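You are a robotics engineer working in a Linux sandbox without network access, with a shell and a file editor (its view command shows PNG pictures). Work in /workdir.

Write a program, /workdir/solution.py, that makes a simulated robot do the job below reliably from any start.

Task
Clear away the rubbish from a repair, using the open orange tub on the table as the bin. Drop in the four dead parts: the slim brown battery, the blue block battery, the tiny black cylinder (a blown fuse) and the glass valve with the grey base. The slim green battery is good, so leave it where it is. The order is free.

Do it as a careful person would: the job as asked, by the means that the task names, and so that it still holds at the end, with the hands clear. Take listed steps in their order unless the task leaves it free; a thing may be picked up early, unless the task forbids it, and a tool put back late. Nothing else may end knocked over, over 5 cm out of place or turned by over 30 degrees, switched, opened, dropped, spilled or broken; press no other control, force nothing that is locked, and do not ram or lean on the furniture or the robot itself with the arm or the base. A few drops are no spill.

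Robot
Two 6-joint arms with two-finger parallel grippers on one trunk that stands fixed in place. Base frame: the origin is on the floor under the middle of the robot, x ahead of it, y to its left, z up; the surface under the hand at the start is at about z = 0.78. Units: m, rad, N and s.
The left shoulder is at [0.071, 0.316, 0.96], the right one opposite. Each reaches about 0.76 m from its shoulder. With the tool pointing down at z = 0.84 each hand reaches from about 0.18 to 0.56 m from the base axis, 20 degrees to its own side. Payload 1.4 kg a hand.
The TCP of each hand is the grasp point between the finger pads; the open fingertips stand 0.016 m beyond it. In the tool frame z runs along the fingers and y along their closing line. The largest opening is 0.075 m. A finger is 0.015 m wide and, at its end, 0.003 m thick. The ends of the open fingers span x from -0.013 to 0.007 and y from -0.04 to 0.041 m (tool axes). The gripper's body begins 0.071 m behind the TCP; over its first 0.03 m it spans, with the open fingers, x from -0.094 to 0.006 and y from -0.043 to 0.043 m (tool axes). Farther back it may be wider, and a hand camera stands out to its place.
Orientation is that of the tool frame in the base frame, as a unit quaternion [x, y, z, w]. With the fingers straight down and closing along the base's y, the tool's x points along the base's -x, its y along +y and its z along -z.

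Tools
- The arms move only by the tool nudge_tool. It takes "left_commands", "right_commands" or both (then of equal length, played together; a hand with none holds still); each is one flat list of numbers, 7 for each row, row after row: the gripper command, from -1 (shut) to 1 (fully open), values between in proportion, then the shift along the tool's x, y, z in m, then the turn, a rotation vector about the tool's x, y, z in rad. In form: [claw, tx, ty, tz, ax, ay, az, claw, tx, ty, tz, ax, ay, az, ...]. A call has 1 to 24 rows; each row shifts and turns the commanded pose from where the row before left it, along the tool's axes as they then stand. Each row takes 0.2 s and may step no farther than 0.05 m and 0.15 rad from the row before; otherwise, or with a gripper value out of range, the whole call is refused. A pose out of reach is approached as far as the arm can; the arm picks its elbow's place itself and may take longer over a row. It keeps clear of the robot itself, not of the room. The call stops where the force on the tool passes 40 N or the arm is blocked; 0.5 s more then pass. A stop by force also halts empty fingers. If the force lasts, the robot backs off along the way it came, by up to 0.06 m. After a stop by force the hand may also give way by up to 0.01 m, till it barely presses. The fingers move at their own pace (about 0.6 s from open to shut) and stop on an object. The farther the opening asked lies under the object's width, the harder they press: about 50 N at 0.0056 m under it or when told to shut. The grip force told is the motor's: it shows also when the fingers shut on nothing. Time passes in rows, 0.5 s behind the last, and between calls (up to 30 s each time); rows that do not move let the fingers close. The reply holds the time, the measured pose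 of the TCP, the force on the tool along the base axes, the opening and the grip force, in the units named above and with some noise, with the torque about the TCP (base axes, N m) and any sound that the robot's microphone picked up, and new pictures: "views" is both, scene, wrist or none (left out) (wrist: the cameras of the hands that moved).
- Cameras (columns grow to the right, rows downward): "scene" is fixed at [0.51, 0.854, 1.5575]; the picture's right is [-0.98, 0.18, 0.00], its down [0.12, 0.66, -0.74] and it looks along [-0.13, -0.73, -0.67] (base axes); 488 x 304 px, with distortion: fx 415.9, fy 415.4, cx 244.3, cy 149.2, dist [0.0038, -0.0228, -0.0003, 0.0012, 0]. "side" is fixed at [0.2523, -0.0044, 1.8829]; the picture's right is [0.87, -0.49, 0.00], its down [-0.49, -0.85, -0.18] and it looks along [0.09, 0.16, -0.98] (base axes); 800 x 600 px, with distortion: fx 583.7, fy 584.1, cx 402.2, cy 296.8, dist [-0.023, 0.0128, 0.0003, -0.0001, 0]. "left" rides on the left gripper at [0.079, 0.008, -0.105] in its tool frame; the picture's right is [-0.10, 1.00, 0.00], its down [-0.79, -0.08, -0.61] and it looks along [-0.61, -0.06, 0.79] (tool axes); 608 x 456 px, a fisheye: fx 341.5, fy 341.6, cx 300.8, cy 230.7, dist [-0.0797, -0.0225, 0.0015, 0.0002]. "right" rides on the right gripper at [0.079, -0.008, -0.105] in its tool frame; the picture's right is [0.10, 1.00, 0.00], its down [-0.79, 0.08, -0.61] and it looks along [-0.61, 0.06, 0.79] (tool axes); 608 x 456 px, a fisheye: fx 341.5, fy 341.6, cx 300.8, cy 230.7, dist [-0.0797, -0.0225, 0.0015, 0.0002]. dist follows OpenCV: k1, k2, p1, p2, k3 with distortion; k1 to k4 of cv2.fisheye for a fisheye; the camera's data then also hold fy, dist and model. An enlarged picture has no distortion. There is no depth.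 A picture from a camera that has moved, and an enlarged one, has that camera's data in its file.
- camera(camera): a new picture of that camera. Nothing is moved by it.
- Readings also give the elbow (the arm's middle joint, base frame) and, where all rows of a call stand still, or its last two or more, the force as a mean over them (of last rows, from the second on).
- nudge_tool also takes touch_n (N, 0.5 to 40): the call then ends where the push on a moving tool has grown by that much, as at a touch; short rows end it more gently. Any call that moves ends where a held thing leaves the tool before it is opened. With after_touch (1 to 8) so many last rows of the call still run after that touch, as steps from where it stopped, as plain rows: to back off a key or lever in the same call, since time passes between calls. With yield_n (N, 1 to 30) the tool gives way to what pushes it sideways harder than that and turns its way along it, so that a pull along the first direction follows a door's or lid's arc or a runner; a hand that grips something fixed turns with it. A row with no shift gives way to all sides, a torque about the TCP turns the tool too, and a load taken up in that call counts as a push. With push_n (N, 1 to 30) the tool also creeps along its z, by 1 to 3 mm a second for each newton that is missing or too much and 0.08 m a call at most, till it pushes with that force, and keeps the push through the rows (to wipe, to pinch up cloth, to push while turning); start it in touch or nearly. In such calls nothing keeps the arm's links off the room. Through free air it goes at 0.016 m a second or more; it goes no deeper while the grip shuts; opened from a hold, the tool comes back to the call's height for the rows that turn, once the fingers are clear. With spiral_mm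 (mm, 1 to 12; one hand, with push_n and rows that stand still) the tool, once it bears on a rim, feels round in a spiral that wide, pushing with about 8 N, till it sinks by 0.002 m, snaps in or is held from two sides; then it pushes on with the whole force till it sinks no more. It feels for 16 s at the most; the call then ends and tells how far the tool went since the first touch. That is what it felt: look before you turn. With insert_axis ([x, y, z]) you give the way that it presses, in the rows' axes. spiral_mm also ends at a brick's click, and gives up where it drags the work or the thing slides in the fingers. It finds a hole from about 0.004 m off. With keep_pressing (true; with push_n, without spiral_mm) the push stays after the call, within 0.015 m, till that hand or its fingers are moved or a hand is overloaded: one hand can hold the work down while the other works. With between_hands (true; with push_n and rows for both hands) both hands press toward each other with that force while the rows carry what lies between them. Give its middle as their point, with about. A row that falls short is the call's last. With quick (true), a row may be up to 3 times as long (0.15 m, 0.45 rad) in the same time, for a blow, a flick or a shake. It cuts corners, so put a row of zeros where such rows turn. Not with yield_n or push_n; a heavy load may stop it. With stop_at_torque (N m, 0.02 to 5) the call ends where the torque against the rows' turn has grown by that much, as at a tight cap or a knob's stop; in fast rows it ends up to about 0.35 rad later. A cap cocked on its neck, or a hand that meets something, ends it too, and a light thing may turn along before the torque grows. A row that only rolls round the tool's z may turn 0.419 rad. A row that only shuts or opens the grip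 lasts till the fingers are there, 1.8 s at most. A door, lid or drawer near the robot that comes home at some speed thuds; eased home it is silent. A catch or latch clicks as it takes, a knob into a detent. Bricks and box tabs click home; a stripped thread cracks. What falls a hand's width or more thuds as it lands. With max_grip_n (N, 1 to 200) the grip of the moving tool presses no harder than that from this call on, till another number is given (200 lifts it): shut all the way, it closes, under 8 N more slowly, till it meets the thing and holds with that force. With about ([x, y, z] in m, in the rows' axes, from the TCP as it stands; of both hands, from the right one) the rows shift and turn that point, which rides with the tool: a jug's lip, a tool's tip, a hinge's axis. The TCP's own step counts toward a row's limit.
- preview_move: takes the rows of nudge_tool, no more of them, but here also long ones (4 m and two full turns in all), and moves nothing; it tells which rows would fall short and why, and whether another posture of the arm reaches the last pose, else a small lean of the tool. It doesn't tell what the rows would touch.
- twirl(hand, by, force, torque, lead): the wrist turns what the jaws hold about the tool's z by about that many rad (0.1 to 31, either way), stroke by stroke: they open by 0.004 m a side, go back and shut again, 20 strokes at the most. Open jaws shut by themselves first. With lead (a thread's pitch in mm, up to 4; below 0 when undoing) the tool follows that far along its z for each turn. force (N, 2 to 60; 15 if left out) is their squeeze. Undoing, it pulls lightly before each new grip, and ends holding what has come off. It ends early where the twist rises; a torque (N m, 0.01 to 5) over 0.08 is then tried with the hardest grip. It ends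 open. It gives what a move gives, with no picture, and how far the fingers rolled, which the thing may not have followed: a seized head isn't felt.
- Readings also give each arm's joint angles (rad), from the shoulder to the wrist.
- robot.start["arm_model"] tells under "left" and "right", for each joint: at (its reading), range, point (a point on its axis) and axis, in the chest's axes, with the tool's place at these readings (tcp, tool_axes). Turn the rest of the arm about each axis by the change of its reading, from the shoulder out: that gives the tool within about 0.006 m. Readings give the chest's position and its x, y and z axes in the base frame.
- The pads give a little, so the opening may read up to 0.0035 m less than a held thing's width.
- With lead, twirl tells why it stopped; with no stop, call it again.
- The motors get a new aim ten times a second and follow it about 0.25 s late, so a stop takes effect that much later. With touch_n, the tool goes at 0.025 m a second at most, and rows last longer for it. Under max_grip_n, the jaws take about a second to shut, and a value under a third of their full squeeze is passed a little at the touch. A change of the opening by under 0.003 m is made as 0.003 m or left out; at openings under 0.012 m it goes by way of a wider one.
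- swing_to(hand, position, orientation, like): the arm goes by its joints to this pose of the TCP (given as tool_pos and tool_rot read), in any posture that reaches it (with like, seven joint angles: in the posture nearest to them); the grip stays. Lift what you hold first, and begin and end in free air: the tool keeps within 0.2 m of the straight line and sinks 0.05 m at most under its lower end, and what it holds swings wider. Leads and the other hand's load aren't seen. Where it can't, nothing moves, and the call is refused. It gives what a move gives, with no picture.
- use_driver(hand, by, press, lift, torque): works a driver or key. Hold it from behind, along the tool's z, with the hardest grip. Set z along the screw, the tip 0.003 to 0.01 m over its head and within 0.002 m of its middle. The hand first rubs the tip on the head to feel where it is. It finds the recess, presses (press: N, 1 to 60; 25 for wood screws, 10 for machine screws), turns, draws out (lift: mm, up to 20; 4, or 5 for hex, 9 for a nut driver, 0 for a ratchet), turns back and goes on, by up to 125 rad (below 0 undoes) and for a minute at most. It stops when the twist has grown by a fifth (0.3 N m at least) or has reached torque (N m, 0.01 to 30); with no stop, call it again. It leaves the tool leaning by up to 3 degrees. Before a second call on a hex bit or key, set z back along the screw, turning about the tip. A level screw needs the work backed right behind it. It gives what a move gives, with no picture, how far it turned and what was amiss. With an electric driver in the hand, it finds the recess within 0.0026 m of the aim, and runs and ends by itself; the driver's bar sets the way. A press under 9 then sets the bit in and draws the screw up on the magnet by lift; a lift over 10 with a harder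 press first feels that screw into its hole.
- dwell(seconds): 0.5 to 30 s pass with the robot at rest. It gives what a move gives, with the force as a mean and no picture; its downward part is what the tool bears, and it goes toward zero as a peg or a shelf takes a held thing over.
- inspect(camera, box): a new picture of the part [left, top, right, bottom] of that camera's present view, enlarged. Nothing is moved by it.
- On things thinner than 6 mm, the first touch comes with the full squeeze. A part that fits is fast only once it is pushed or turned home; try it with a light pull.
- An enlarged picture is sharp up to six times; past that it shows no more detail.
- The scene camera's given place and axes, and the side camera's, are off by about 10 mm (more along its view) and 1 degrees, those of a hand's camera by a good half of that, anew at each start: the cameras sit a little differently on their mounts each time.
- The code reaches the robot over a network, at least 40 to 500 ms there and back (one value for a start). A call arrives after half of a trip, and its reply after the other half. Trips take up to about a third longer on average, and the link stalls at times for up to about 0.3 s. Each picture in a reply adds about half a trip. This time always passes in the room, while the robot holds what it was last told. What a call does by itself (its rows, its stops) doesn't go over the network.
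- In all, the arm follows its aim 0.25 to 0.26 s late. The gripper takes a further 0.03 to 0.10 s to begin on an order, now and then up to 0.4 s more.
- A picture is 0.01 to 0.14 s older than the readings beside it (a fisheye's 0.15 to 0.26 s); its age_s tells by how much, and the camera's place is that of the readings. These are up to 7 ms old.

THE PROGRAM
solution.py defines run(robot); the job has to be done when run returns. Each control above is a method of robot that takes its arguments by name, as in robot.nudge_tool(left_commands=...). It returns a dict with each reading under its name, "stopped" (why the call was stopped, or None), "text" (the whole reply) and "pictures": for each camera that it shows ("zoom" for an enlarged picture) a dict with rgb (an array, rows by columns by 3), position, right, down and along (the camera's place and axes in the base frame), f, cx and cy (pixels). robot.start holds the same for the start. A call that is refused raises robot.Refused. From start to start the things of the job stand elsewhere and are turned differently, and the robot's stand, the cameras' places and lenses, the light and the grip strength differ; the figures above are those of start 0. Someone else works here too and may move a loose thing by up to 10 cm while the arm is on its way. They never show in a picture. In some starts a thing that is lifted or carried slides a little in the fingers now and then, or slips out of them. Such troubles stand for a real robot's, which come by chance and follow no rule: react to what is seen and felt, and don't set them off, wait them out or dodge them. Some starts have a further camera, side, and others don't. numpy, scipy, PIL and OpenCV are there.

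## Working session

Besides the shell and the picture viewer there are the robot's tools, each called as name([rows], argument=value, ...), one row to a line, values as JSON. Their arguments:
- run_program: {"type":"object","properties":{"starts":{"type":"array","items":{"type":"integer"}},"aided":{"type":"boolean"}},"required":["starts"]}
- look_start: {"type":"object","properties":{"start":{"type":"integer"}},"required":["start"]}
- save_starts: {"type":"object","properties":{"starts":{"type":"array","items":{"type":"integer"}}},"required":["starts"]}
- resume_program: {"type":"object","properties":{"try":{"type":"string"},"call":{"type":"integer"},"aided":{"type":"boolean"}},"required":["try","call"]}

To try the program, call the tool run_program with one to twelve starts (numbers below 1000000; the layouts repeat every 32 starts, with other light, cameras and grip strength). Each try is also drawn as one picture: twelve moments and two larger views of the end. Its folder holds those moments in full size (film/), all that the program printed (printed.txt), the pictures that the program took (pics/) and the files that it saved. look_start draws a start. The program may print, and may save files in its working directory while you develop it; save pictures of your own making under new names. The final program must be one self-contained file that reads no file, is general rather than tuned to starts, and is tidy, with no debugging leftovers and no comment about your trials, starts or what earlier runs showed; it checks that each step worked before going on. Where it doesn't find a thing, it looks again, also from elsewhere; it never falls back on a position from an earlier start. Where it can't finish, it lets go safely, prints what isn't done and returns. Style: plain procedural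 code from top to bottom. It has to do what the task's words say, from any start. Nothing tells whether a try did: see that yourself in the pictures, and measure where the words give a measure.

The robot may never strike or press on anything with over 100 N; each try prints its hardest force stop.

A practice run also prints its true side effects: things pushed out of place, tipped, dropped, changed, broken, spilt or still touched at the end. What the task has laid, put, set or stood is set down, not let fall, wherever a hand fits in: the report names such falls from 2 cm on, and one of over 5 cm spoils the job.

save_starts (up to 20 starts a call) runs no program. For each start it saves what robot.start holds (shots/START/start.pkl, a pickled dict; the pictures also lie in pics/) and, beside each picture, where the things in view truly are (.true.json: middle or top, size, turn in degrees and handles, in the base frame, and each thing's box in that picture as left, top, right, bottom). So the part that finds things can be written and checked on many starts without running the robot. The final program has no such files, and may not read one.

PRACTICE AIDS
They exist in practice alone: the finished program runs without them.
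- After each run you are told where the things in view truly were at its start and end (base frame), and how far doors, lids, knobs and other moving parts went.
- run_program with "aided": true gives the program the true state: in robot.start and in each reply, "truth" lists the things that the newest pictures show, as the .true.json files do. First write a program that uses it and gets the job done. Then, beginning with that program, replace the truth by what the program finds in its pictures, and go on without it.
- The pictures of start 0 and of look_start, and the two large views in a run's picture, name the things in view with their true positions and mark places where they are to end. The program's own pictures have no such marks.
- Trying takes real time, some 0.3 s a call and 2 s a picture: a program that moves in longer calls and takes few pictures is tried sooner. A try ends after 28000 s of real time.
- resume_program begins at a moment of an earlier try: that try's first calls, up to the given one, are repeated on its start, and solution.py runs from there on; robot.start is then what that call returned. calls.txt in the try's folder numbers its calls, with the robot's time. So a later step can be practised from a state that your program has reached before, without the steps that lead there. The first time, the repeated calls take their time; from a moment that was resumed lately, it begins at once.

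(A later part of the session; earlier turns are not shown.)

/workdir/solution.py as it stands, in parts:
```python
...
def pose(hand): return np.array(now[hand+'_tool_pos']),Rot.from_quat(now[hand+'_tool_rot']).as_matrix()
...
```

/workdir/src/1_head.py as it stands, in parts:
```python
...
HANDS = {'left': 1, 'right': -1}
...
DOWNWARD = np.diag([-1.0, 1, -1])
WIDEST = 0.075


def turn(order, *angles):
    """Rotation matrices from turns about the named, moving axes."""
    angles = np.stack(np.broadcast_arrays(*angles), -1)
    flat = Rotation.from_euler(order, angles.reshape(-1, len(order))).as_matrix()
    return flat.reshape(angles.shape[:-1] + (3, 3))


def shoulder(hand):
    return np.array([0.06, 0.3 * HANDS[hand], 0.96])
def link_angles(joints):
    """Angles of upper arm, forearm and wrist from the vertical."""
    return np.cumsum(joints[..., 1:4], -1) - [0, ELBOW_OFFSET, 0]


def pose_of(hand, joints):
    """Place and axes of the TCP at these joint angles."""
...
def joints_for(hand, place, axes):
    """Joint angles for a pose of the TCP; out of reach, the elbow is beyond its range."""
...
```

```bash
cd /workdir && cat > src/3_motion.py <<'E'
# ---------------------------------------------------------------- where the hands truly are
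# A hand's errors are 15 numbers: offsets of the six joints, the give of three of them
# under the arm's weight, and the shift and turn of the camera on its mount.

LIKELY_ERRORS = np.array([0.02] * 3 + [0.04] * 3 + [0.02, 0.03, 0.1] + [0.004] * 3 + [0.01] * 3)


def joint_errors(errors, joints):
    levers = np.cumsum((np.sin(link_angles(joints)) * [0.264, 0.2522, 0.15])[..., ::-1], -1)[..., ::-1]
    return errors[:6] + (levers * errors[6:9]) @ np.eye(6)[1:4]


def camera_pose(job, hand, errors, joints):
    """The tool's place and axes and those of its camera, at these joint readings."""
    place, axes = pose_of(hand, joints + joint_errors(errors, joints))
    eye, view_axes = job.mounts[hand]
    return (place, axes, place + axes @ (eye + errors[9:12]),
            axes @ Rotation.from_rotvec(errors[12:]).as_matrix() @ view_axes)


def read_pose(job, hand):
    return np.array(job.readings[hand + '_tool_pos']), Rotation.from_quat(job.readings[hand + '_tool_rot']).as_matrix()


def true_pose(job, hand):
    return camera_pose(job, hand, job.errors[hand], joints_for(hand, *read_pose(job, hand)))[:2]


def readings_for(job, hand, place, axes):
    """The joint readings at which the tool truly has this pose."""
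    joints = joints_for(hand, place, axes)
    return joints - joint_errors(job.errors[hand], joints)


def calibrate(job):
    """Fit the hands' errors and the things' places to all sightings so far."""
    things = list({id(s.thing): s.thing for s in job.sightings}.values())
    index = {id(thing): k for k, thing in enumerate(things)}
    heights = [thing.centre[2] for thing in things]
    tables = {}
    for hand in HANDS:
        own = [s for s in job.sightings if s.hand == hand]
        tables[hand] = (np.reshape([s.joints for s in own], (-1, 6)), np.reshape([s.offset for s in own], (-1, 3)),
                        np.array([index[id(s.thing)] for s in own], int))

    def misfit(values):
        centres = np.column_stack([values[30:].reshape(-1, 2), heights])
        terms = [values[:30] / np.tile(LIKELY_ERRORS, 2)]
        for hand, errors in zip(HANDS, values[:30].reshape(2, 15)):
            place, axes, eye, view_axes = camera_pose(job, hand, errors, SURVEYS[0][0])
            for tip, direction in job.fingertips[hand]:
                terms.append(np.cross((place + axes @ tip - eye) @ view_axes, direction) / 0.0004)
            joints, offsets, which = tables[hand]
            if len(which):
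                _, _, eyes, view_axes = camera_pose(job, hand, errors, joints)
                expected = np.einsum('ni,nij->nj', centres[which] - eyes, view_axes)
                distance = np.linalg.norm(offsets, axis=1, keepdims=True)
                across = np.cross(expected, offsets / distance) / (0.0003 + 0.004 * distance)
                along = (np.linalg.norm(expected, axis=1, keepdims=True) / distance - 1) / 0.025
                both = np.hstack([across, along])
                terms.append((both / (1 + (both ** 2).sum(1, keepdims=True) / 4) ** 0.33).ravel())
        return np.concatenate(terms)

    start = np.concatenate([*job.errors.values(), *(thing.centre[:2] for thing in things)])
    values = least_squares(misfit, start, x_scale='jac', ftol=1e-3, max_nfev=30).x
    job.errors = dict(zip(HANDS, values[:30].reshape(2, 15)))
    for thing, place in zip(things, values[30:].reshape(-1, 2)):
        thing.centre[:2] = place


# ---------------------------------------------------------------- moving

def nudge(job, hand, rows, **options):
    """Play rows of shifts and turns, then rest. Gives the reason if the robot stopped early."""
    claw = float(np.clip(2 * job.openings[hand] / WIDEST - 1, -1, 1))
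    rows = [[claw, *map(float, row)] for row in [*rows, np.zeros(6)]]
    for first in range(0, len(rows), 24):
        commands = {hand + '_commands': sum(rows[first:first + 24], [])}
        job.readings = job.robot.nudge_tool(**commands, **options)
        if job.readings['stopped']:
            return job.readings['stopped']
    return None


def rows_along(places, axes):
    shifts = np.einsum('ni,nij->nj', np.diff(places, axis=0), axes[:-1])
    turns = Rotation.from_matrix(axes[:-1].transpose(0, 2, 1) @ axes[1:]).as_rotvec()
    return np.hstack([shifts, turns])


def travel(job, hand, joints, pace=0.04):
    """Go by the joints to these readings."""
    start = joints_for(hand, *read_pose(job, hand))
    for count in range(2, 200):
        rows = rows_along(*pose_of(hand, np.linspace(start, joints, count)))
        if (np.linalg.norm(rows.reshape(-1, 2, 3), axis=2) < [pace, 3.3 * pace]).all():
            break
    return nudge(job, hand, rows)


def glide(job, hand, place, axes, pace=0.015, **options):
    """Go in a straight line to a true pose."""
    start, start_axes = read_pose(job, hand)
    end, end_axes = pose_of(hand, readings_for(job, hand, place, axes))
    twist = Rotation.from_matrix(start_axes.T @ end_axes).as_rotvec()
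    count = 2 + int(max(np.linalg.norm(end - start) / pace, np.linalg.norm(twist) / 0.1))
    turns = Rotation.from_rotvec(np.linspace(0 * twist, twist, count)).as_matrix()
    return nudge(job, hand, rows_along(np.linspace(start, end, count), start_axes @ turns), **options)


def settle(job, hand, place, axes, tolerance=0.002, **options):
    """Glide to a pose and make up for what the soft joints fall short."""
    for _ in range(4):
        stopped = glide(job, hand, place, axes, **options)
        if stopped or np.linalg.norm(true_pose(job, hand)[0] - place) < tolerance:
            return stopped
    return None


def own_side(hand, joints):
    """Joint angles given for the right arm, mirrored for the left one."""
    return np.array(joints) * ([-1, 1, 1, 1, -1, -1] if hand == 'left' else 1)
E
python3 - <<'E'
s=open('/workdir/src/1_head.py').read()
s=s.replace('''WIDEST = 0.075
''','''WIDEST = 0.075

# Joint angles of the right arm: out of the way, and two rounds of views over the table.
PARKED = [-1.0, 0.0, 1.6, 1.2, 0, 0]
SURVEYS = np.array([
    [[-0.3, 0.0, 1.6, 1.4, 0.3, -1.9], [0.3, -0.1, 1.6, 1.35, 0, 0],
     [1.0, -0.1, 1.7, 1.4, -0.4, 1.9], [0.55, 0.55, 0.95, 1.4, -0.35, 1.9]],
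    [[0.3, 0.6, 0.87, 1.4, 0.3, -1.9], [0.9, 0.5, 1.1, 1.1, 0, 0],
     [0.4, -0.5, 2.1, 1.1, 0, 0], [0.0, 0.3, 1.3, 1.4, -0.3, 1.9]],
])
''')
open('/workdir/src/1_head.py','w').write(s)
E
cat > dev/exp3.py <<'E'
import pickle
TILES=[[20,0,280,260],[174,0,434,260],[328,0,588,260]]
def run(robot):
    job=SimpleNamespace(robot=robot,readings=robot.start,errors={h:np.zeros(15) for h in HANDS},openings={h:WIDEST for h in HANDS},mounts={h:(np.zeros(3),np.eye(3)) for h in HANDS})
    T={t['name']:t for t in robot.start['truth']}
    for h in HANDS:
        p,R=true_pose(job,h); glide(job,h,p+[0,0,0.06],R,pace=0.03); travel(job,h,own_side(h,PARKED))
    for h in HANDS:
        for q in SURVEYS[0]:
            q=own_side(h,q); st=travel(job,h,q)
            print(h,st,(joints_for(h,*read_pose(job,h))-q).round(3))
            r=robot.camera(camera=h); T.update({t['name']:t for t in r['truth']})
            for b in TILES: robot.inspect(camera=h,box=b)
        travel(job,h,own_side(h,PARKED))
    pickle.dump(dict(truth=T,start={k:v for k,v in robot.start.items() if k!='pictures'}),open('truth.pkl','wb'))
E
cat src/1_head.py src/3_motion.py dev/exp3.py > solution.py
```

```text
(no output)
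```

run_program(starts=[14,20,6,22,31,9,21], aided=true)

```text
start 14: the program ran to its end; ended at 57 s after 48 calls; force stops 0; side effects: none; picture: runs/007_start14/film.png
truly, at the start (base frame, m): leaked alkaline cell middle [0.375, -0.109, 0.805], turned 52.0 degrees; dead battery tub middle [0.404, -0.281, 0.815], turned 139.0 degrees; fuse carrier middle [0.284, -0.252, 0.793], turned 80.0 degrees; amplifier valve middle [0.225, -0.389, 0.822], turned -24.0 degrees; 9V battery middle [0.25, -0.196, 0.788], turned 53.0 degrees; rechargeable cell middle [0.564, -0.2, 0.805], turned 135.0 degrees; tuner power switch middle [0.647, 0.083, 0.812], turned to -24.0 degrees (shut -24.0, open 24.0); tuner middle [0.672, 0.106, 0.79], turned -135.0 degrees
truly, at the end (base frame, m): leaked alkaline cell middle [0.375, -0.109, 0.805], turned 52.0 degrees; dead battery tub middle [0.404, -0.281, 0.815], turned 139.0 degrees; fuse carrier middle [0.284, -0.252, 0.793], turned 80.0 degrees; amplifier valve middle [0.225, -0.389, 0.822], turned -24.0 degrees; 9V battery middle [0.25, -0.196, 0.788], turned 53.0 degrees; mixer mic gain knob middle [0.027, -0.713, 0.849], turned to 135.0 degrees (shut 0.0, open 270.0); mixer mic high knob middle [-0.01, -0.676, 0.849], turned to 135.0 degrees (shut 0.0, open 270.0); mixer mic low knob middle [-0.047, -0.639, 0.849], turned to 135.0 degrees (shut 0.0, open 270.0); mixer mic pan knob middle [-0.083, -0.602, 0.849], turned to 135.0 degrees (shut 0.0, open 270.0); mixer synth gain knob middle [-0.01, -0.75, 0.849], turned to 135.0 degrees (shut 0.0, open 270.0); mixer synth high knob middle [-0.047, -0.713, 0.849], turned to 135.0 degrees (shut 0.0, open 270.0); mixer synth low knob middle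 [-0.083, -0.676, 0.849], turned to 135.0 degrees (shut 0.0, open 270.0); mixer mic mute button middle [-0.112, -0.565, 0.843], slid to -0.0 (shut 0.0, open 0.002); mixer synth pan knob middle [-0.12, -0.639, 0.849], turned to 135.0 degrees (shut 0.0, open 270.0); valve amplifier power switch middle [0.381, 0.791, 0.743], turned to -24.0 degrees (shut -24.0, open 24.0); mixer drums gain knob middle [-0.047, -0.786, 0.849], turned to 135.0 degrees (shut 0.0, open 270.0)
truly, parts that move: tuner power switch turns from -24 (shut) to 24 (open) degrees: -24 at the start, -24 to -24 on the way, -24 at the end; mixer mic gain knob turns from 0 (shut) to 270 (open) degrees: 135 at the start, 135 to 135 on the way, 135 at the end; mixer mic high knob turns from 0 (shut) to 270 (open) degrees: 135 at the start, 135 to 135 on the way, 135 at the end; mixer mic low knob turns from 0 (shut) to 270 (open) degrees: 135 at the start, 135 to 135 on the way, 135 at the end; mixer synth gain knob turns from 0 (shut) to 270 (open) degrees: 135 at the start, 135 to 135 on the way, 135 at the end; mixer mic pan knob turns from 0 (shut) to 270 (open) degrees: 135 at the start, 135 to 135 on the way, 135 at the end; mixer synth high knob turns from 0 (shut) to 270 (open) degrees: 135 at the start, 135 to 135 on the way, 135 at the end; mixer synth low knob turns from 0 (shut) to 270 (open) degrees: 135 at the start, 135 to 135 on the way, 135 at the end
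left None [ 0.01  -0.    -0.002  0.002  0.004 -0.011]
left None [-0.008  0.01  -0.016  0.009 -0.003  0.017]
left None [-0.008 -0.001  0.     0.001  0.001  0.013]
left None [-0.002 -0.006 -0.016  0.005  0.01  -0.013]
right None [ 0.004 -0.006  0.006 -0.011 -0.011 -0.004]
right None [-0.009  0.015 -0.009  0.007  0.016 -0.003]
right None [ 0.004  0.002 -0.004 -0.005 -0.006 -0.005]
right None [ 0.005 -0.015  0.009 -0.004 -0.016  0.011]

start 20: the program ran to its end; ended at 67 s after 48 calls; force stops 0; side effects: none; picture: runs/007_start20/film.png
truly, at the start (base frame, m): leaked alkaline cell middle [0.57, 0.239, 0.805], turned 150.0 degrees; dead battery tub middle [0.677, 0.039, 0.815], turned -9.0 degrees; fuse carrier middle [0.636, -0.062, 0.793], turned -120.0 degrees; amplifier valve middle [0.734, -0.108, 0.822], turned -31.0 degrees; 9V battery middle [0.659, 0.147, 0.788], turned 56.0 degrees; mixer mic mute button middle [0.37, -0.479, 0.843], slid to -0.0 (shut 0.0, open 0.002); mixer mic pan knob middle [0.417, -0.485, 0.849], turned to 135.0 degrees (shut 0.0, open 270.0); mixer mic low knob middle [0.469, -0.485, 0.849], turned to 135.0 degrees (shut 0.0, open 270.0); mixer mic high knob middle [0.521, -0.485, 0.849], turned to 135.0 degrees (shut 0.0, open 270.0); mixer mic fader middle [0.26, -0.485, 0.847], slid to 0.0 (shut 0.0, open 0.075); mixer synth mute button middle [0.37, -0.531, 0.843], slid to -0.0 (shut 0.0, open 0.002); tuner power switch middle [0.449, 0.516, 0.812], turned to -24.0 degrees (shut -24.0, open 24.0); mixer synth pan knob middle [0.417, -0.537, 0.849], turned to 135.0 degrees (shut 0.0, open 270.0); mixer synth low knob middle [0.469, -0.537, 0.849], turned to 135.0 degrees (shut 0.0, open 270.0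); mixer mic gain knob middle [0.573, -0.485, 0.849], turned to 135.0 degrees (shut 0.0, open 270.0); mixer synth high knob middle [0.521, -0.537, 0.849], turned to 135.0 degrees (shut 0.0, open 270.0)
truly, at the end (base frame, m): leaked alkaline cell middle [0.57, 0.239, 0.805], turned 150.0 degrees; dead battery tub middle [0.677, 0.039, 0.815], turned -9.0 degrees; fuse carrier middle [0.636, -0.062, 0.793], turned -120.0 degrees; amplifier valve middle [0.734, -0.108, 0.822], turned -31.0 degrees; 9V battery middle [0.659, 0.147, 0.788], turned 56.0 degrees; mixer synth fader middle [0.26, -0.537, 0.847], slid to 0.0 (shut 0.0, open 0.075); mixer drums fader middle [0.26, -0.589, 0.847], slid to 0.0 (shut 0.0, open 0.075); mixer mic fader middle [0.26, -0.485, 0.847], slid to 0.0 (shut 0.0, open 0.075); mixer tone fader middle [0.26, -0.641, 0.847], slid to 0.0 (shut 0.0, open 0.075); mixer vinyl fader middle [0.26, -0.693, 0.847], slid to 0.0 (shut 0.0, open 0.075); mixer drums mute button middle [0.37, -0.583, 0.843], slid to -0.0 (shut 0.0, open 0.002); mixer synth mute button middle [0.37, -0.531, 0.843], slid to -0.0 (shut 0.0, open 0.002); mixer tone mute button middle [0.37, -0.635, 0.843], slid to -0.0 (shut 0.0, open 0.002); mixer mic mute button middle [0.37, -0.479, 0.843], slid to -0.0 (shut 0.0, open 0.002); mixer tape fader middle [0.26, -0.745, 0.847], slid to 0.0 (shut 0.0, open 0.075); mixer synth pan knob middle [0.417, -0.537, 0.849], turned to 135.0 degrees (shut 0.0, open 270.0)
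truly, parts that move: mixer mic mute button slides from 0 (shut) to 2 (open) mm: -0 at the start, -0 to -0 on the way, -0 at the end; mixer mic pan knob turns from 0 (shut) to 270 (open) degrees: 135 at the start, 135 to 135 on the way, 135 at the end; mixer mic low knob turns from 0 (shut) to 270 (open) degrees: 135 at the start, 135 to 135 on the way, 135 at the end; mixer mic high knob turns from 0 (shut) to 270 (open) degrees: 135 at the start, 135 to 135 on the way, 135 at the end; mixer mic fader slides from 0 (shut) to 75 (open) mm: 0 at the start, 0 to 0 on the way, 0 at the end; mixer synth mute button slides from 0 (shut) to 2 (open) mm: -0 at the start, -0 to -0 on the way, -0 at the end; tuner power switch turns from -24 (shut) to 24 (open) degrees: -24 at the start, -24 to -24 on the way, -24 at the end; mixer synth pan knob turns from 0 (shut) to 270 (open) degrees: 135 at the start, 135 to 135 on the way, 135 at the end
left None [-0.001 -0.008 -0.005  0.005  0.005  0.004]
left None [ 0.001  0.002  0.004  0.001 -0.011  0.009]
left None [-0.001 -0.007 -0.001 -0.008  0.002  0.001]
left None [-0.007 -0.006  0.011 -0.007  0.019 -0.006]
right None [-0.013  0.002  0.007 -0.013 -0.001  0.017]
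right None [ 0.005  0.004 -0.008  0.015  0.011 -0.019]
right None [ 0.01  -0.017  0.004 -0.004 -0.011 -0.013]
right None [ 0.006 -0.01   0.024 -0.006 -0.017  0.008]

start 6: the program ran to its end; ended at 60 s after 48 calls; force stops 0; side effects: none; picture: runs/007_start6/film.png
truly, at the start (base frame, m): leaked alkaline cell middle [0.615, 0.189, 0.805], turned 36.0 degrees; dead battery tub middle [0.563, 0.052, 0.815], turned -104.0 degrees; fuse carrier middle [0.401, -0.057, 0.793], turned -101.0 degrees; amplifier valve middle [0.557, -0.115, 0.822], turned -171.0 degrees; 9V battery middle [0.45, 0.22, 0.788], turned -117.0 degrees; mixer mic mute button middle [0.37, -0.479, 0.843], slid to -0.0 (shut 0.0, open 0.002); mixer mic pan knob middle [0.417, -0.485, 0.849], turned to 135.0 degrees (shut 0.0, open 270.0); mixer mic low knob middle [0.469, -0.485, 0.849], turned to 135.0 degrees (shut 0.0, open 270.0); rechargeable cell middle [0.59, 0.223, 0.805], turned 180.0 degrees; mixer mic high knob middle [0.521, -0.485, 0.849], turned to 135.0 degrees (shut 0.0, open 270.0); tuner power switch middle [0.449, 0.516, 0.812], turned to -24.0 degrees (shut -24.0, open 24.0); mixer mic fader middle [0.26, -0.485, 0.847], slid to 0.0 (shut 0.0, open 0.075); mixer synth mute button middle [0.37, -0.531, 0.843], slid to -0.0 (shut 0.0, open 0.002); mixer synth pan knob middle [0.417, -0.537, 0.849], turned to 135.0 degrees (shut 0.0, open 270.0); mixer synth low knob middle [0.469, -0.537, 0.849], turned to 135.0 degrees (shut 0.0, open 270.0); mixer mic gain knob middle [0.573, -0.485, 0.849], turned to 135.0 degrees (shut 0.0, open 270.0)
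truly, at the end (base frame, m): leaked alkaline cell middle [0.615, 0.189, 0.805], turned 36.0 degrees; dead battery tub middle [0.563, 0.052, 0.815], turned -104.0 degrees; fuse carrier middle [0.401, -0.057, 0.793], turned -101.0 degrees; amplifier valve middle [0.557, -0.115, 0.822], turned -171.0 degrees; 9V battery middle [0.45, 0.22, 0.788], turned -117.0 degrees; mixer drums fader middle [0.26, -0.589, 0.847], slid to 0.0 (shut 0.0, open 0.075); mixer synth fader middle [0.26, -0.537, 0.847], slid to 0.0 (shut 0.0, open 0.075); mixer tone fader middle [0.26, -0.641, 0.847], slid to 0.0 (shut 0.0, open 0.075); mixer mic fader middle [0.26, -0.485, 0.847], slid to 0.0 (shut 0.0, open 0.075); mixer vinyl fader middle [0.26, -0.693, 0.847], slid to 0.0 (shut 0.0, open 0.075); mixer drums mute button middle [0.37, -0.583, 0.843], slid to -0.0 (shut 0.0, open 0.002); mixer synth mute button middle [0.37, -0.531, 0.843], slid to -0.0 (shut 0.0, open 0.002); mixer tone mute button middle [0.37, -0.635, 0.843], slid to -0.0 (shut 0.0, open 0.002); mixer mic mute button middle [0.37, -0.479, 0.843], slid to -0.0 (shut 0.0, open 0.002); mixer tape fader middle [0.26, -0.745, 0.847], slid to 0.0 (shut 0.0, open 0.075); mixer drums pan knob middle [0.417, -0.589, 0.849], turned to 135.0 degrees (shut 0.0, open 270.0)
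truly, parts that move: mixer mic mute button slides from 0 (shut) to 2 (open) mm: -0 at the start, -0 to -0 on the way, -0 at the end; mixer mic pan knob turns from 0 (shut) to 270 (open) degrees: 135 at the start, 135 to 135 on the way, 135 at the end; mixer mic low knob turns from 0 (shut) to 270 (open) degrees: 135 at the start, 135 to 135 on the way, 135 at the end; mixer mic high knob turns from 0 (shut) to 270 (open) degrees: 135 at the start, 135 to 135 on the way, 135 at the end; tuner power switch turns from -24 (shut) to 24 (open) degrees: -24 at the start, -24 to -24 on the way, -24 at the end; mixer mic fader slides from 0 (shut) to 75 (open) mm: 0 at the start, 0 to 0 on the way, 0 at the end; mixer synth mute button slides from 0 (shut) to 2 (open) mm: -0 at the start, -0 to -0 on the way, -0 at the end; mixer synth pan knob turns from 0 (shut) to 270 (open) degrees: 135 at the start, 135 to 135 on the way, 135 at the end
left None [ 0.001 -0.009  0.011 -0.007  0.009 -0.001]
left None [ 0.002  0.011 -0.007  0.007 -0.01   0.007]
left None [-0.006 -0.002 -0.002 -0.007  0.01   0.004]
left None [-0.001 -0.024  0.027 -0.02   0.013 -0.011]
right None [-0.     0.001 -0.002 -0.008 -0.01   0.005]
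right None [ 0.003  0.006 -0.007  0.015  0.015 -0.011]
right None [ 0.005 -0.01  -0.001 -0.009 -0.012 -0.009]
right None [ 0.009 -0.006  0.012  0.003 -0.023 -0.002]

start 22: the program ran to its end; ended at 70 s after 48 calls; force stops 0; side effects: none; picture: runs/007_start22/film.png
truly, at the start (base frame, m): leaked alkaline cell middle [0.47, 0.453, 0.805], turned 156.0 degrees; dead battery tub middle [0.694, 0.186, 0.815], turned -78.0 degrees; fuse carrier middle [0.599, 0.005, 0.793], turned 12.0 degrees; amplifier valve middle [0.714, 0.077, 0.822], turned -76.0 degrees; 9V battery middle [0.466, 0.269, 0.788], turned 136.0 degrees; mixer mic mute button middle [0.42, -0.479, 0.843], slid to -0.0 (shut 0.0, open 0.002); mixer mic pan knob middle [0.467, -0.485, 0.849], turned to 135.0 degrees (shut 0.0, open 270.0); mixer mic fader middle [0.31, -0.485, 0.847], slid to 0.0 (shut 0.0, open 0.075); mixer mic low knob middle [0.519, -0.485, 0.849], turned to 135.0 degrees (shut 0.0, open 270.0); mixer synth mute button middle [0.42, -0.531, 0.843], slid to -0.0 (shut 0.0, open 0.002); tuner power switch middle [0.499, 0.516, 0.812], turned to -24.0 degrees (shut -24.0, open 24.0); mixer synth pan knob middle [0.467, -0.537, 0.849], turned to 135.0 degrees (shut 0.0, open 270.0); mixer mic high knob middle [0.571, -0.485, 0.849], turned to 135.0 degrees (shut 0.0, open 270.0); rechargeable cell middle [0.64, 0.341, 0.805], turned 180.0 degrees; mixer synth low knob middle [0.519, -0.537, 0.849], turned to 135.0 degrees (shut 0.0, open 270.0); tuner middle [0.5, 0.55, 0.79], turned -90.0 degrees
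truly, at the end (base frame, m): leaked alkaline cell middle [0.47, 0.453, 0.805], turned 156.0 degrees; dead battery tub middle [0.694, 0.186, 0.815], turned -78.0 degrees; fuse carrier middle [0.599, 0.005, 0.793], turned 12.0 degrees; amplifier valve middle [0.714, 0.077, 0.822], turned -76.0 degrees; 9V battery middle [0.466, 0.269, 0.788], turned 136.0 degrees; mixer synth fader middle [0.31, -0.537, 0.847], slid to 0.0 (shut 0.0, open 0.075); mixer drums fader middle [0.31, -0.589, 0.847], slid to 0.0 (shut 0.0, open 0.075); mixer mic fader middle [0.31, -0.485, 0.847], slid to 0.0 (shut 0.0, open 0.075); mixer tone fader middle [0.31, -0.641, 0.847], slid to 0.0 (shut 0.0, open 0.075); mixer vinyl fader middle [0.31, -0.693, 0.847], slid to 0.0 (shut 0.0, open 0.075); mixer drums mute button middle [0.42, -0.583, 0.843], slid to -0.0 (shut 0.0, open 0.002); mixer synth mute button middle [0.42, -0.531, 0.843], slid to -0.0 (shut 0.0, open 0.002); mixer tape fader middle [0.31, -0.745, 0.847], slid to 0.0 (shut 0.0, open 0.075); mixer tone mute button middle [0.42, -0.635, 0.843], slid to -0.0 (shut 0.0, open 0.002); mixer mic mute button middle [0.42, -0.479, 0.843], slid to -0.0 (shut 0.0, open 0.002); mixer vinyl mute button middle [0.42, -0.687, 0.843], slid to -0.0 (shut 0.0, open 0.002)
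truly, parts that move: mixer mic mute button slides from 0 (shut) to 2 (open) mm: -0 at the start, -0 to -0 on the way, -0 at the end; mixer mic pan knob turns from 0 (shut) to 270 (open) degrees: 135 at the start, 135 to 135 on the way, 135 at the end; mixer mic fader slides from 0 (shut) to 75 (open) mm: 0 at the start, 0 to 0 on the way, 0 at the end; mixer mic low knob turns from 0 (shut) to 270 (open) degrees: 135 at the start, 135 to 135 on the way, 135 at the end; mixer synth mute button slides from 0 (shut) to 2 (open) mm: -0 at the start, -0 to -0 on the way, -0 at the end; tuner power switch turns from -24 (shut) to 24 (open) degrees: -24 at the start, -24 to -24 on the way, -24 at the end; mixer synth pan knob turns from 0 (shut) to 270 (open) degrees: 135 at the start, 135 to 135 on the way, 135 at the end; mixer mic high knob turns from 0 (shut) to 270 (open) degrees: 135 at the start, 135 to 135 on the way, 135 at the end
left None [-0.002 -0.009  0.019 -0.024  0.011  0.006]
left None [ 0.002  0.006 -0.005  0.017 -0.013  0.006]
left None [-0.008 -0.008 -0.003 -0.01   0.014  0.006]
left None [-0.008 -0.017  0.037 -0.018  0.014 -0.002]
right None [-0.012  0.007 -0.004 -0.003 -0.003  0.019]
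right None [ 0.01   0.005 -0.009  0.011  0.003 -0.022]
right None [-0.002 -0.008 -0.003 -0.006 -0.002  0.001]
right None [ 0.006 -0.01   0.021 -0.004 -0.016  0.003]

start 31: the program ran to its end; ended at 76 s after 48 calls; force stops 0; side effects: none; picture: runs/007_start31/film.png
truly, at the start (base frame, m): leaked alkaline cell middle [0.315, -0.025, 0.805], turned -134.0 degrees; dead battery tub middle [0.53, -0.006, 0.815], turned -84.0 degrees; fuse carrier middle [0.458, -0.256, 0.793], turned -5.0 degrees; amplifier valve middle [0.55, -0.286, 0.822], turned 128.0 degrees; 9V battery middle [0.274, -0.082, 0.788], turned -13.0 degrees; tuner power switch middle [0.399, 0.466, 0.812], turned to -24.0 degrees (shut -24.0, open 24.0); tuner middle [0.4, 0.5, 0.79], turned -90.0 degrees; mixer mic low knob middle [0.419, -0.535, 0.849], turned to 135.0 degrees (shut 0.0, open 270.0); mixer mic pan knob middle [0.367, -0.535, 0.849], turned to 135.0 degrees (shut 0.0, open 270.0); mixer mic mute button middle [0.32, -0.529, 0.843], slid to -0.0 (shut 0.0, open 0.002); mixer mic high knob middle [0.471, -0.535, 0.849], turned to 135.0 degrees (shut 0.0, open 270.0); rechargeable cell middle [0.54, 0.097, 0.805], turned 180.0 degrees; mixer mic gain knob middle [0.523, -0.535, 0.849], turned to 135.0 degrees (shut 0.0, open 270.0); mixer synth low knob middle [0.419, -0.587, 0.849], turned to 135.0 degrees (shut 0.0, open 270.0); mixer synth pan knob middle [0.367, -0.587, 0.849], turned to 135.0 degrees (shut 0.0, open 270.0); mixer synth mute button middle [0.32, -0.581, 0.843], slid to -0.0 (shut 0.0, open 0.002)
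truly, at the end (base frame, m): leaked alkaline cell middle [0.315, -0.025, 0.805], turned -134.0 degrees; dead battery tub middle [0.53, -0.006, 0.815], turned -84.0 degrees; fuse carrier middle [0.458, -0.256, 0.793], turned -5.0 degrees; amplifier valve middle [0.55, -0.286, 0.822], turned 128.0 degrees; 9V battery middle [0.274, -0.082, 0.788], turned -13.0 degrees; mixer mic fader middle [0.21, -0.535, 0.847], slid to 0.0 (shut 0.0, open 0.075); mixer synth fader middle [0.21, -0.587, 0.847], slid to 0.0 (shut 0.0, open 0.075); mixer drums fader middle [0.21, -0.639, 0.847], slid to 0.0 (shut 0.0, open 0.075); mixer synth mute button middle [0.32, -0.581, 0.843], slid to -0.0 (shut 0.0, open 0.002); mixer mic mute button middle [0.32, -0.529, 0.843], slid to -0.0 (shut 0.0, open 0.002); mixer drums mute button middle [0.32, -0.633, 0.843], slid to -0.0 (shut 0.0, open 0.002); mixer tone fader middle [0.21, -0.691, 0.847], slid to 0.0 (shut 0.0, open 0.075); mixer mic pan knob middle [0.367, -0.535, 0.849], turned to 135.0 degrees (shut 0.0, open 270.0); mixer synth pan knob middle [0.367, -0.587, 0.849], turned to 135.0 degrees (shut 0.0, open 270.0); mixer drums pan knob middle [0.367, -0.639, 0.849], turned to 135.0 degrees (shut 0.0, open 270.0); mixer tone mute button middle [0.32, -0.685, 0.843], slid to -0.0 (shut 0.0, open 0.002)
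truly, parts that move: tuner power switch turns from -24 (shut) to 24 (open) degrees: -24 at the start, -24 to -24 on the way, -24 at the end; mixer mic low knob turns from 0 (shut) to 270 (open) degrees: 135 at the start, 135 to 135 on the way, 135 at the end; mixer mic pan knob turns from 0 (shut) to 270 (open) degrees: 135 at the start, 135 to 135 on the way, 135 at the end; mixer mic mute button slides from 0 (shut) to 2 (open) mm: -0 at the start, -0 to -0 on the way, -0 at the end; mixer mic high knob turns from 0 (shut) to 270 (open) degrees: 135 at the start, 135 to 135 on the way, 135 at the end; mixer mic gain knob turns from 0 (shut) to 270 (open) degrees: 135 at the start, 135 to 135 on the way, 135 at the end; mixer synth low knob turns from 0 (shut) to 270 (open) degrees: 135 at the start, 135 to 135 on the way, 135 at the end; mixer synth pan knob turns from 0 (shut) to 270 (open) degrees: 135 at the start, 135 to 135 on the way, 135 at the end
left None [-0.009 -0.013  0.006 -0.014  0.005  0.013]
left None [ 0.003  0.017 -0.012  0.006 -0.008  0.006]
left None [-0.002 -0.003  0.005 -0.001 -0.001  0.005]
left None [-0.004 -0.027  0.029 -0.022  0.011 -0.01 ]
right None [ 0.003  0.003 -0.009 -0.005 -0.009  0.005]
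right None [ 0.002  0.003 -0.008  0.011  0.009 -0.016]
right None [-0.003 -0.006  0.    -0.007  0.     0.005]
right None [ 0.01  -0.025  0.036 -0.01  -0.011 -0.002]

start 9: the program ran to its end; ended at 56 s after 48 calls; force stops 0; side effects: none; picture: runs/007_start9/film.png
truly, at the start (base frame, m): leaked alkaline cell middle [0.536, 0.029, 0.805], turned -51.0 degrees; dead battery tub middle [0.637, 0.01, 0.815], turned -132.0 degrees; fuse carrier middle [0.438, -0.111, 0.793], turned -28.0 degrees; amplifier valve middle [0.634, -0.11, 0.822], turned -59.0 degrees; 9V battery middle [0.444, 0.124, 0.788], turned -11.0 degrees; mixer mic low knob middle [0.419, -0.485, 0.849], turned to 135.0 degrees (shut 0.0, open 270.0); mixer mic pan knob middle [0.367, -0.485, 0.849], turned to 135.0 degrees (shut 0.0, open 270.0); mixer mic mute button middle [0.32, -0.479, 0.843], slid to -0.0 (shut 0.0, open 0.002); mixer mic high knob middle [0.471, -0.485, 0.849], turned to 135.0 degrees (shut 0.0, open 270.0); mixer mic gain knob middle [0.523, -0.485, 0.849], turned to 135.0 degrees (shut 0.0, open 270.0); tuner power switch middle [0.399, 0.516, 0.812], turned to -24.0 degrees (shut -24.0, open 24.0); mixer synth low knob middle [0.419, -0.537, 0.849], turned to 135.0 degrees (shut 0.0, open 270.0); mixer synth pan knob middle [0.367, -0.537, 0.849], turned to 135.0 degrees (shut 0.0, open 270.0); mixer synth mute button middle [0.32, -0.531, 0.843], slid to -0.0 (shut 0.0, open 0.002); mixer synth high knob middle [0.471, -0.537, 0.849], turned to 135.0 degrees (shut 0.0, open 270.0); mixer mic fader middle [0.21, -0.485, 0.847], slid to 0.0 (shut 0.0, open 0.075)
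truly, at the end (base frame, m): leaked alkaline cell middle [0.536, 0.029, 0.805], turned -51.0 degrees; dead battery tub middle [0.637, 0.01, 0.815], turned -132.0 degrees; fuse carrier middle [0.438, -0.111, 0.793], turned -28.0 degrees; amplifier valve middle [0.634, -0.11, 0.822], turned -59.0 degrees; 9V battery middle [0.444, 0.124, 0.788], turned -11.0 degrees; mixer synth fader middle [0.21, -0.537, 0.847], slid to 0.0 (shut 0.0, open 0.075); mixer drums fader middle [0.21, -0.589, 0.847], slid to 0.0 (shut 0.0, open 0.075); mixer mic fader middle [0.21, -0.485, 0.847], slid to 0.0 (shut 0.0, open 0.075); mixer tone fader middle [0.21, -0.641, 0.847], slid to 0.0 (shut 0.0, open 0.075); mixer synth mute button middle [0.32, -0.531, 0.843], slid to -0.0 (shut 0.0, open 0.002); mixer drums mute button middle [0.32, -0.583, 0.843], slid to -0.0 (shut 0.0, open 0.002); mixer mic mute button middle [0.32, -0.479, 0.843], slid to -0.0 (shut 0.0, open 0.002); mixer tone mute button middle [0.32, -0.635, 0.843], slid to -0.0 (shut 0.0, open 0.002); mixer synth pan knob middle [0.367, -0.537, 0.849], turned to 135.0 degrees (shut 0.0, open 270.0); mixer vinyl fader middle [0.21, -0.693, 0.847], slid to 0.0 (shut 0.0, open 0.075); mixer drums pan knob middle [0.367, -0.589, 0.849], turned to 135.0 degrees (shut 0.0, open 270.0)
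truly, parts that move: mixer mic low knob turns from 0 (shut) to 270 (open) degrees: 135 at the start, 135 to 135 on the way, 135 at the end; mixer mic pan knob turns from 0 (shut) to 270 (open) degrees: 135 at the start, 135 to 135 on the way, 135 at the end; mixer mic mute button slides from 0 (shut) to 2 (open) mm: -0 at the start, -0 to -0 on the way, -0 at the end; mixer mic high knob turns from 0 (shut) to 270 (open) degrees: 135 at the start, 135 to 135 on the way, 135 at the end; mixer mic gain knob turns from 0 (shut) to 270 (open) degrees: 135 at the start, 135 to 135 on the way, 135 at the end; tuner power switch turns from -24 (shut) to 24 (open) degrees: -24 at the start, -24 to -24 on the way, -24 at the end; mixer synth low knob turns from 0 (shut) to 270 (open) degrees: 135 at the start, 135 to 135 on the way, 135 at the end; mixer synth pan knob turns from 0 (shut) to 270 (open) degrees: 135 at the start, 135 to 135 on the way, 135 at the end
left None [-0.002 -0.002  0.    -0.006  0.008 -0.002]
left None [-0.     0.002  0.     0.007 -0.011  0.012]
left None [-0.006 -0.008 -0.006 -0.004  0.006  0.007]
left None [-0.005 -0.019  0.032 -0.008  0.02  -0.008]
right None [-0.001 -0.006  0.005 -0.003 -0.008  0.   ]
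right None [-0.008  0.013 -0.001 -0.001  0.015 -0.007]
right None [ 0.003 -0.001 -0.009 -0.003 -0.006 -0.002]
right None [ 0.006 -0.021  0.027 -0.021 -0.023  0.008]

start 21: the program ran to its end; ended at 56 s after 48 calls; force stops 0; side effects: none; picture: runs/007_start21/film.png
truly, at the start (base frame, m): leaked alkaline cell middle [0.443, 0.394, 0.805], turned -48.0 degrees; dead battery tub middle [0.55, 0.154, 0.815], turned 12.0 degrees; fuse carrier middle [0.328, 0.133, 0.793], turned 164.0 degrees; amplifier valve middle [0.572, 0.0, 0.822], turned 175.0 degrees; 9V battery middle [0.287, 0.125, 0.788], turned 173.0 degrees; mixer mic low knob middle [0.419, -0.485, 0.849], turned to 135.0 degrees (shut 0.0, open 270.0); mixer mic pan knob middle [0.367, -0.485, 0.849], turned to 135.0 degrees (shut 0.0, open 270.0); tuner middle [0.4, 0.55, 0.79], turned -90.0 degrees; tuner power switch middle [0.399, 0.516, 0.812], turned to -24.0 degrees (shut -24.0, open 24.0); mixer mic mute button middle [0.32, -0.479, 0.843], slid to -0.0 (shut 0.0, open 0.002); mixer mic high knob middle [0.471, -0.485, 0.849], turned to 135.0 degrees (shut 0.0, open 270.0); mixer mic gain knob middle [0.523, -0.485, 0.849], turned to 135.0 degrees (shut 0.0, open 270.0); mixer synth low knob middle [0.419, -0.537, 0.849], turned to 135.0 degrees (shut 0.0, open 270.0); mixer synth pan knob middle [0.367, -0.537, 0.849], turned to 135.0 degrees (shut 0.0, open 270.0); mixer synth mute button middle [0.32, -0.531, 0.843], slid to -0.0 (shut 0.0, open 0.002); mixer synth high knob middle [0.471, -0.537, 0.849], turned to 135.0 degrees (shut 0.0, open 270.0)
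truly, at the end (base frame, m): leaked alkaline cell middle [0.443, 0.394, 0.805], turned -48.0 degrees; dead battery tub middle [0.55, 0.154, 0.815], turned 12.0 degrees; fuse carrier middle [0.328, 0.133, 0.793], turned 164.0 degrees; amplifier valve middle [0.572, 0.0, 0.822], turned 175.0 degrees; 9V battery middle [0.287, 0.125, 0.788], turned 173.0 degrees; mixer synth fader middle [0.21, -0.537, 0.847], slid to 0.0 (shut 0.0, open 0.075); mixer mic fader middle [0.21, -0.485, 0.847], slid to 0.0 (shut 0.0, open 0.075); mixer drums fader middle [0.21, -0.589, 0.847], slid to 0.0 (shut 0.0, open 0.075); mixer synth mute button middle [0.32, -0.531, 0.843], slid to -0.0 (shut 0.0, open 0.002); mixer drums mute button middle [0.32, -0.583, 0.843], slid to -0.0 (shut 0.0, open 0.002); mixer tone fader middle [0.21, -0.641, 0.847], slid to 0.0 (shut 0.0, open 0.075); mixer mic mute button middle [0.32, -0.479, 0.843], slid to -0.0 (shut 0.0, open 0.002); mixer synth pan knob middle [0.367, -0.537, 0.849], turned to 135.0 degrees (shut 0.0, open 270.0); mixer tone mute button middle [0.32, -0.635, 0.843], slid to -0.0 (shut 0.0, open 0.002); mixer mic pan knob middle [0.367, -0.485, 0.849], turned to 135.0 degrees (shut 0.0, open 270.0); mixer drums pan knob middle [0.367, -0.589, 0.849], turned to 135.0 degrees (shut 0.0, open 270.0)
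truly, parts that move: mixer mic low knob turns from 0 (shut) to 270 (open) degrees: 135 at the start, 135 to 135 on the way, 135 at the end; mixer mic pan knob turns from 0 (shut) to 270 (open) degrees: 135 at the start, 135 to 135 on the way, 135 at the end; tuner power switch turns from -24 (shut) to 24 (open) degrees: -24 at the start, -24 to -24 on the way, -24 at the end; mixer mic mute button slides from 0 (shut) to 2 (open) mm: -0 at the start, -0 to -0 on the way, -0 at the end; mixer mic high knob turns from 0 (shut) to 270 (open) degrees: 135 at the start, 135 to 135 on the way, 135 at the end; mixer mic gain knob turns from 0 (shut) to 270 (open) degrees: 135 at the start, 135 to 135 on the way, 135 at the end; mixer synth low knob turns from 0 (shut) to 270 (open) degrees: 135 at the start, 135 to 135 on the way, 135 at the end; mixer synth pan knob turns from 0 (shut) to 270 (open) degrees: 135 at the start, 135 to 135 on the way, 135 at the end
left None [ 0.004  0.001 -0.004 -0.006  0.009  0.005]
left None [-0.005  0.005 -0.002  0.008 -0.01   0.013]
left None [-0.005 -0.015  0.007 -0.01   0.01   0.005]
left None [-0.005  0.004 -0.025  0.02   0.016 -0.002]
right None [-0.011 -0.003 -0.008 -0.005 -0.009  0.005]
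right None [-0.001  0.019 -0.018  0.005  0.012 -0.015]
right None [ 0.006  0.002 -0.002 -0.001  0.    -0.007]
right None [ 0.001 -0.023  0.029 -0.02  -0.015  0.024]
```

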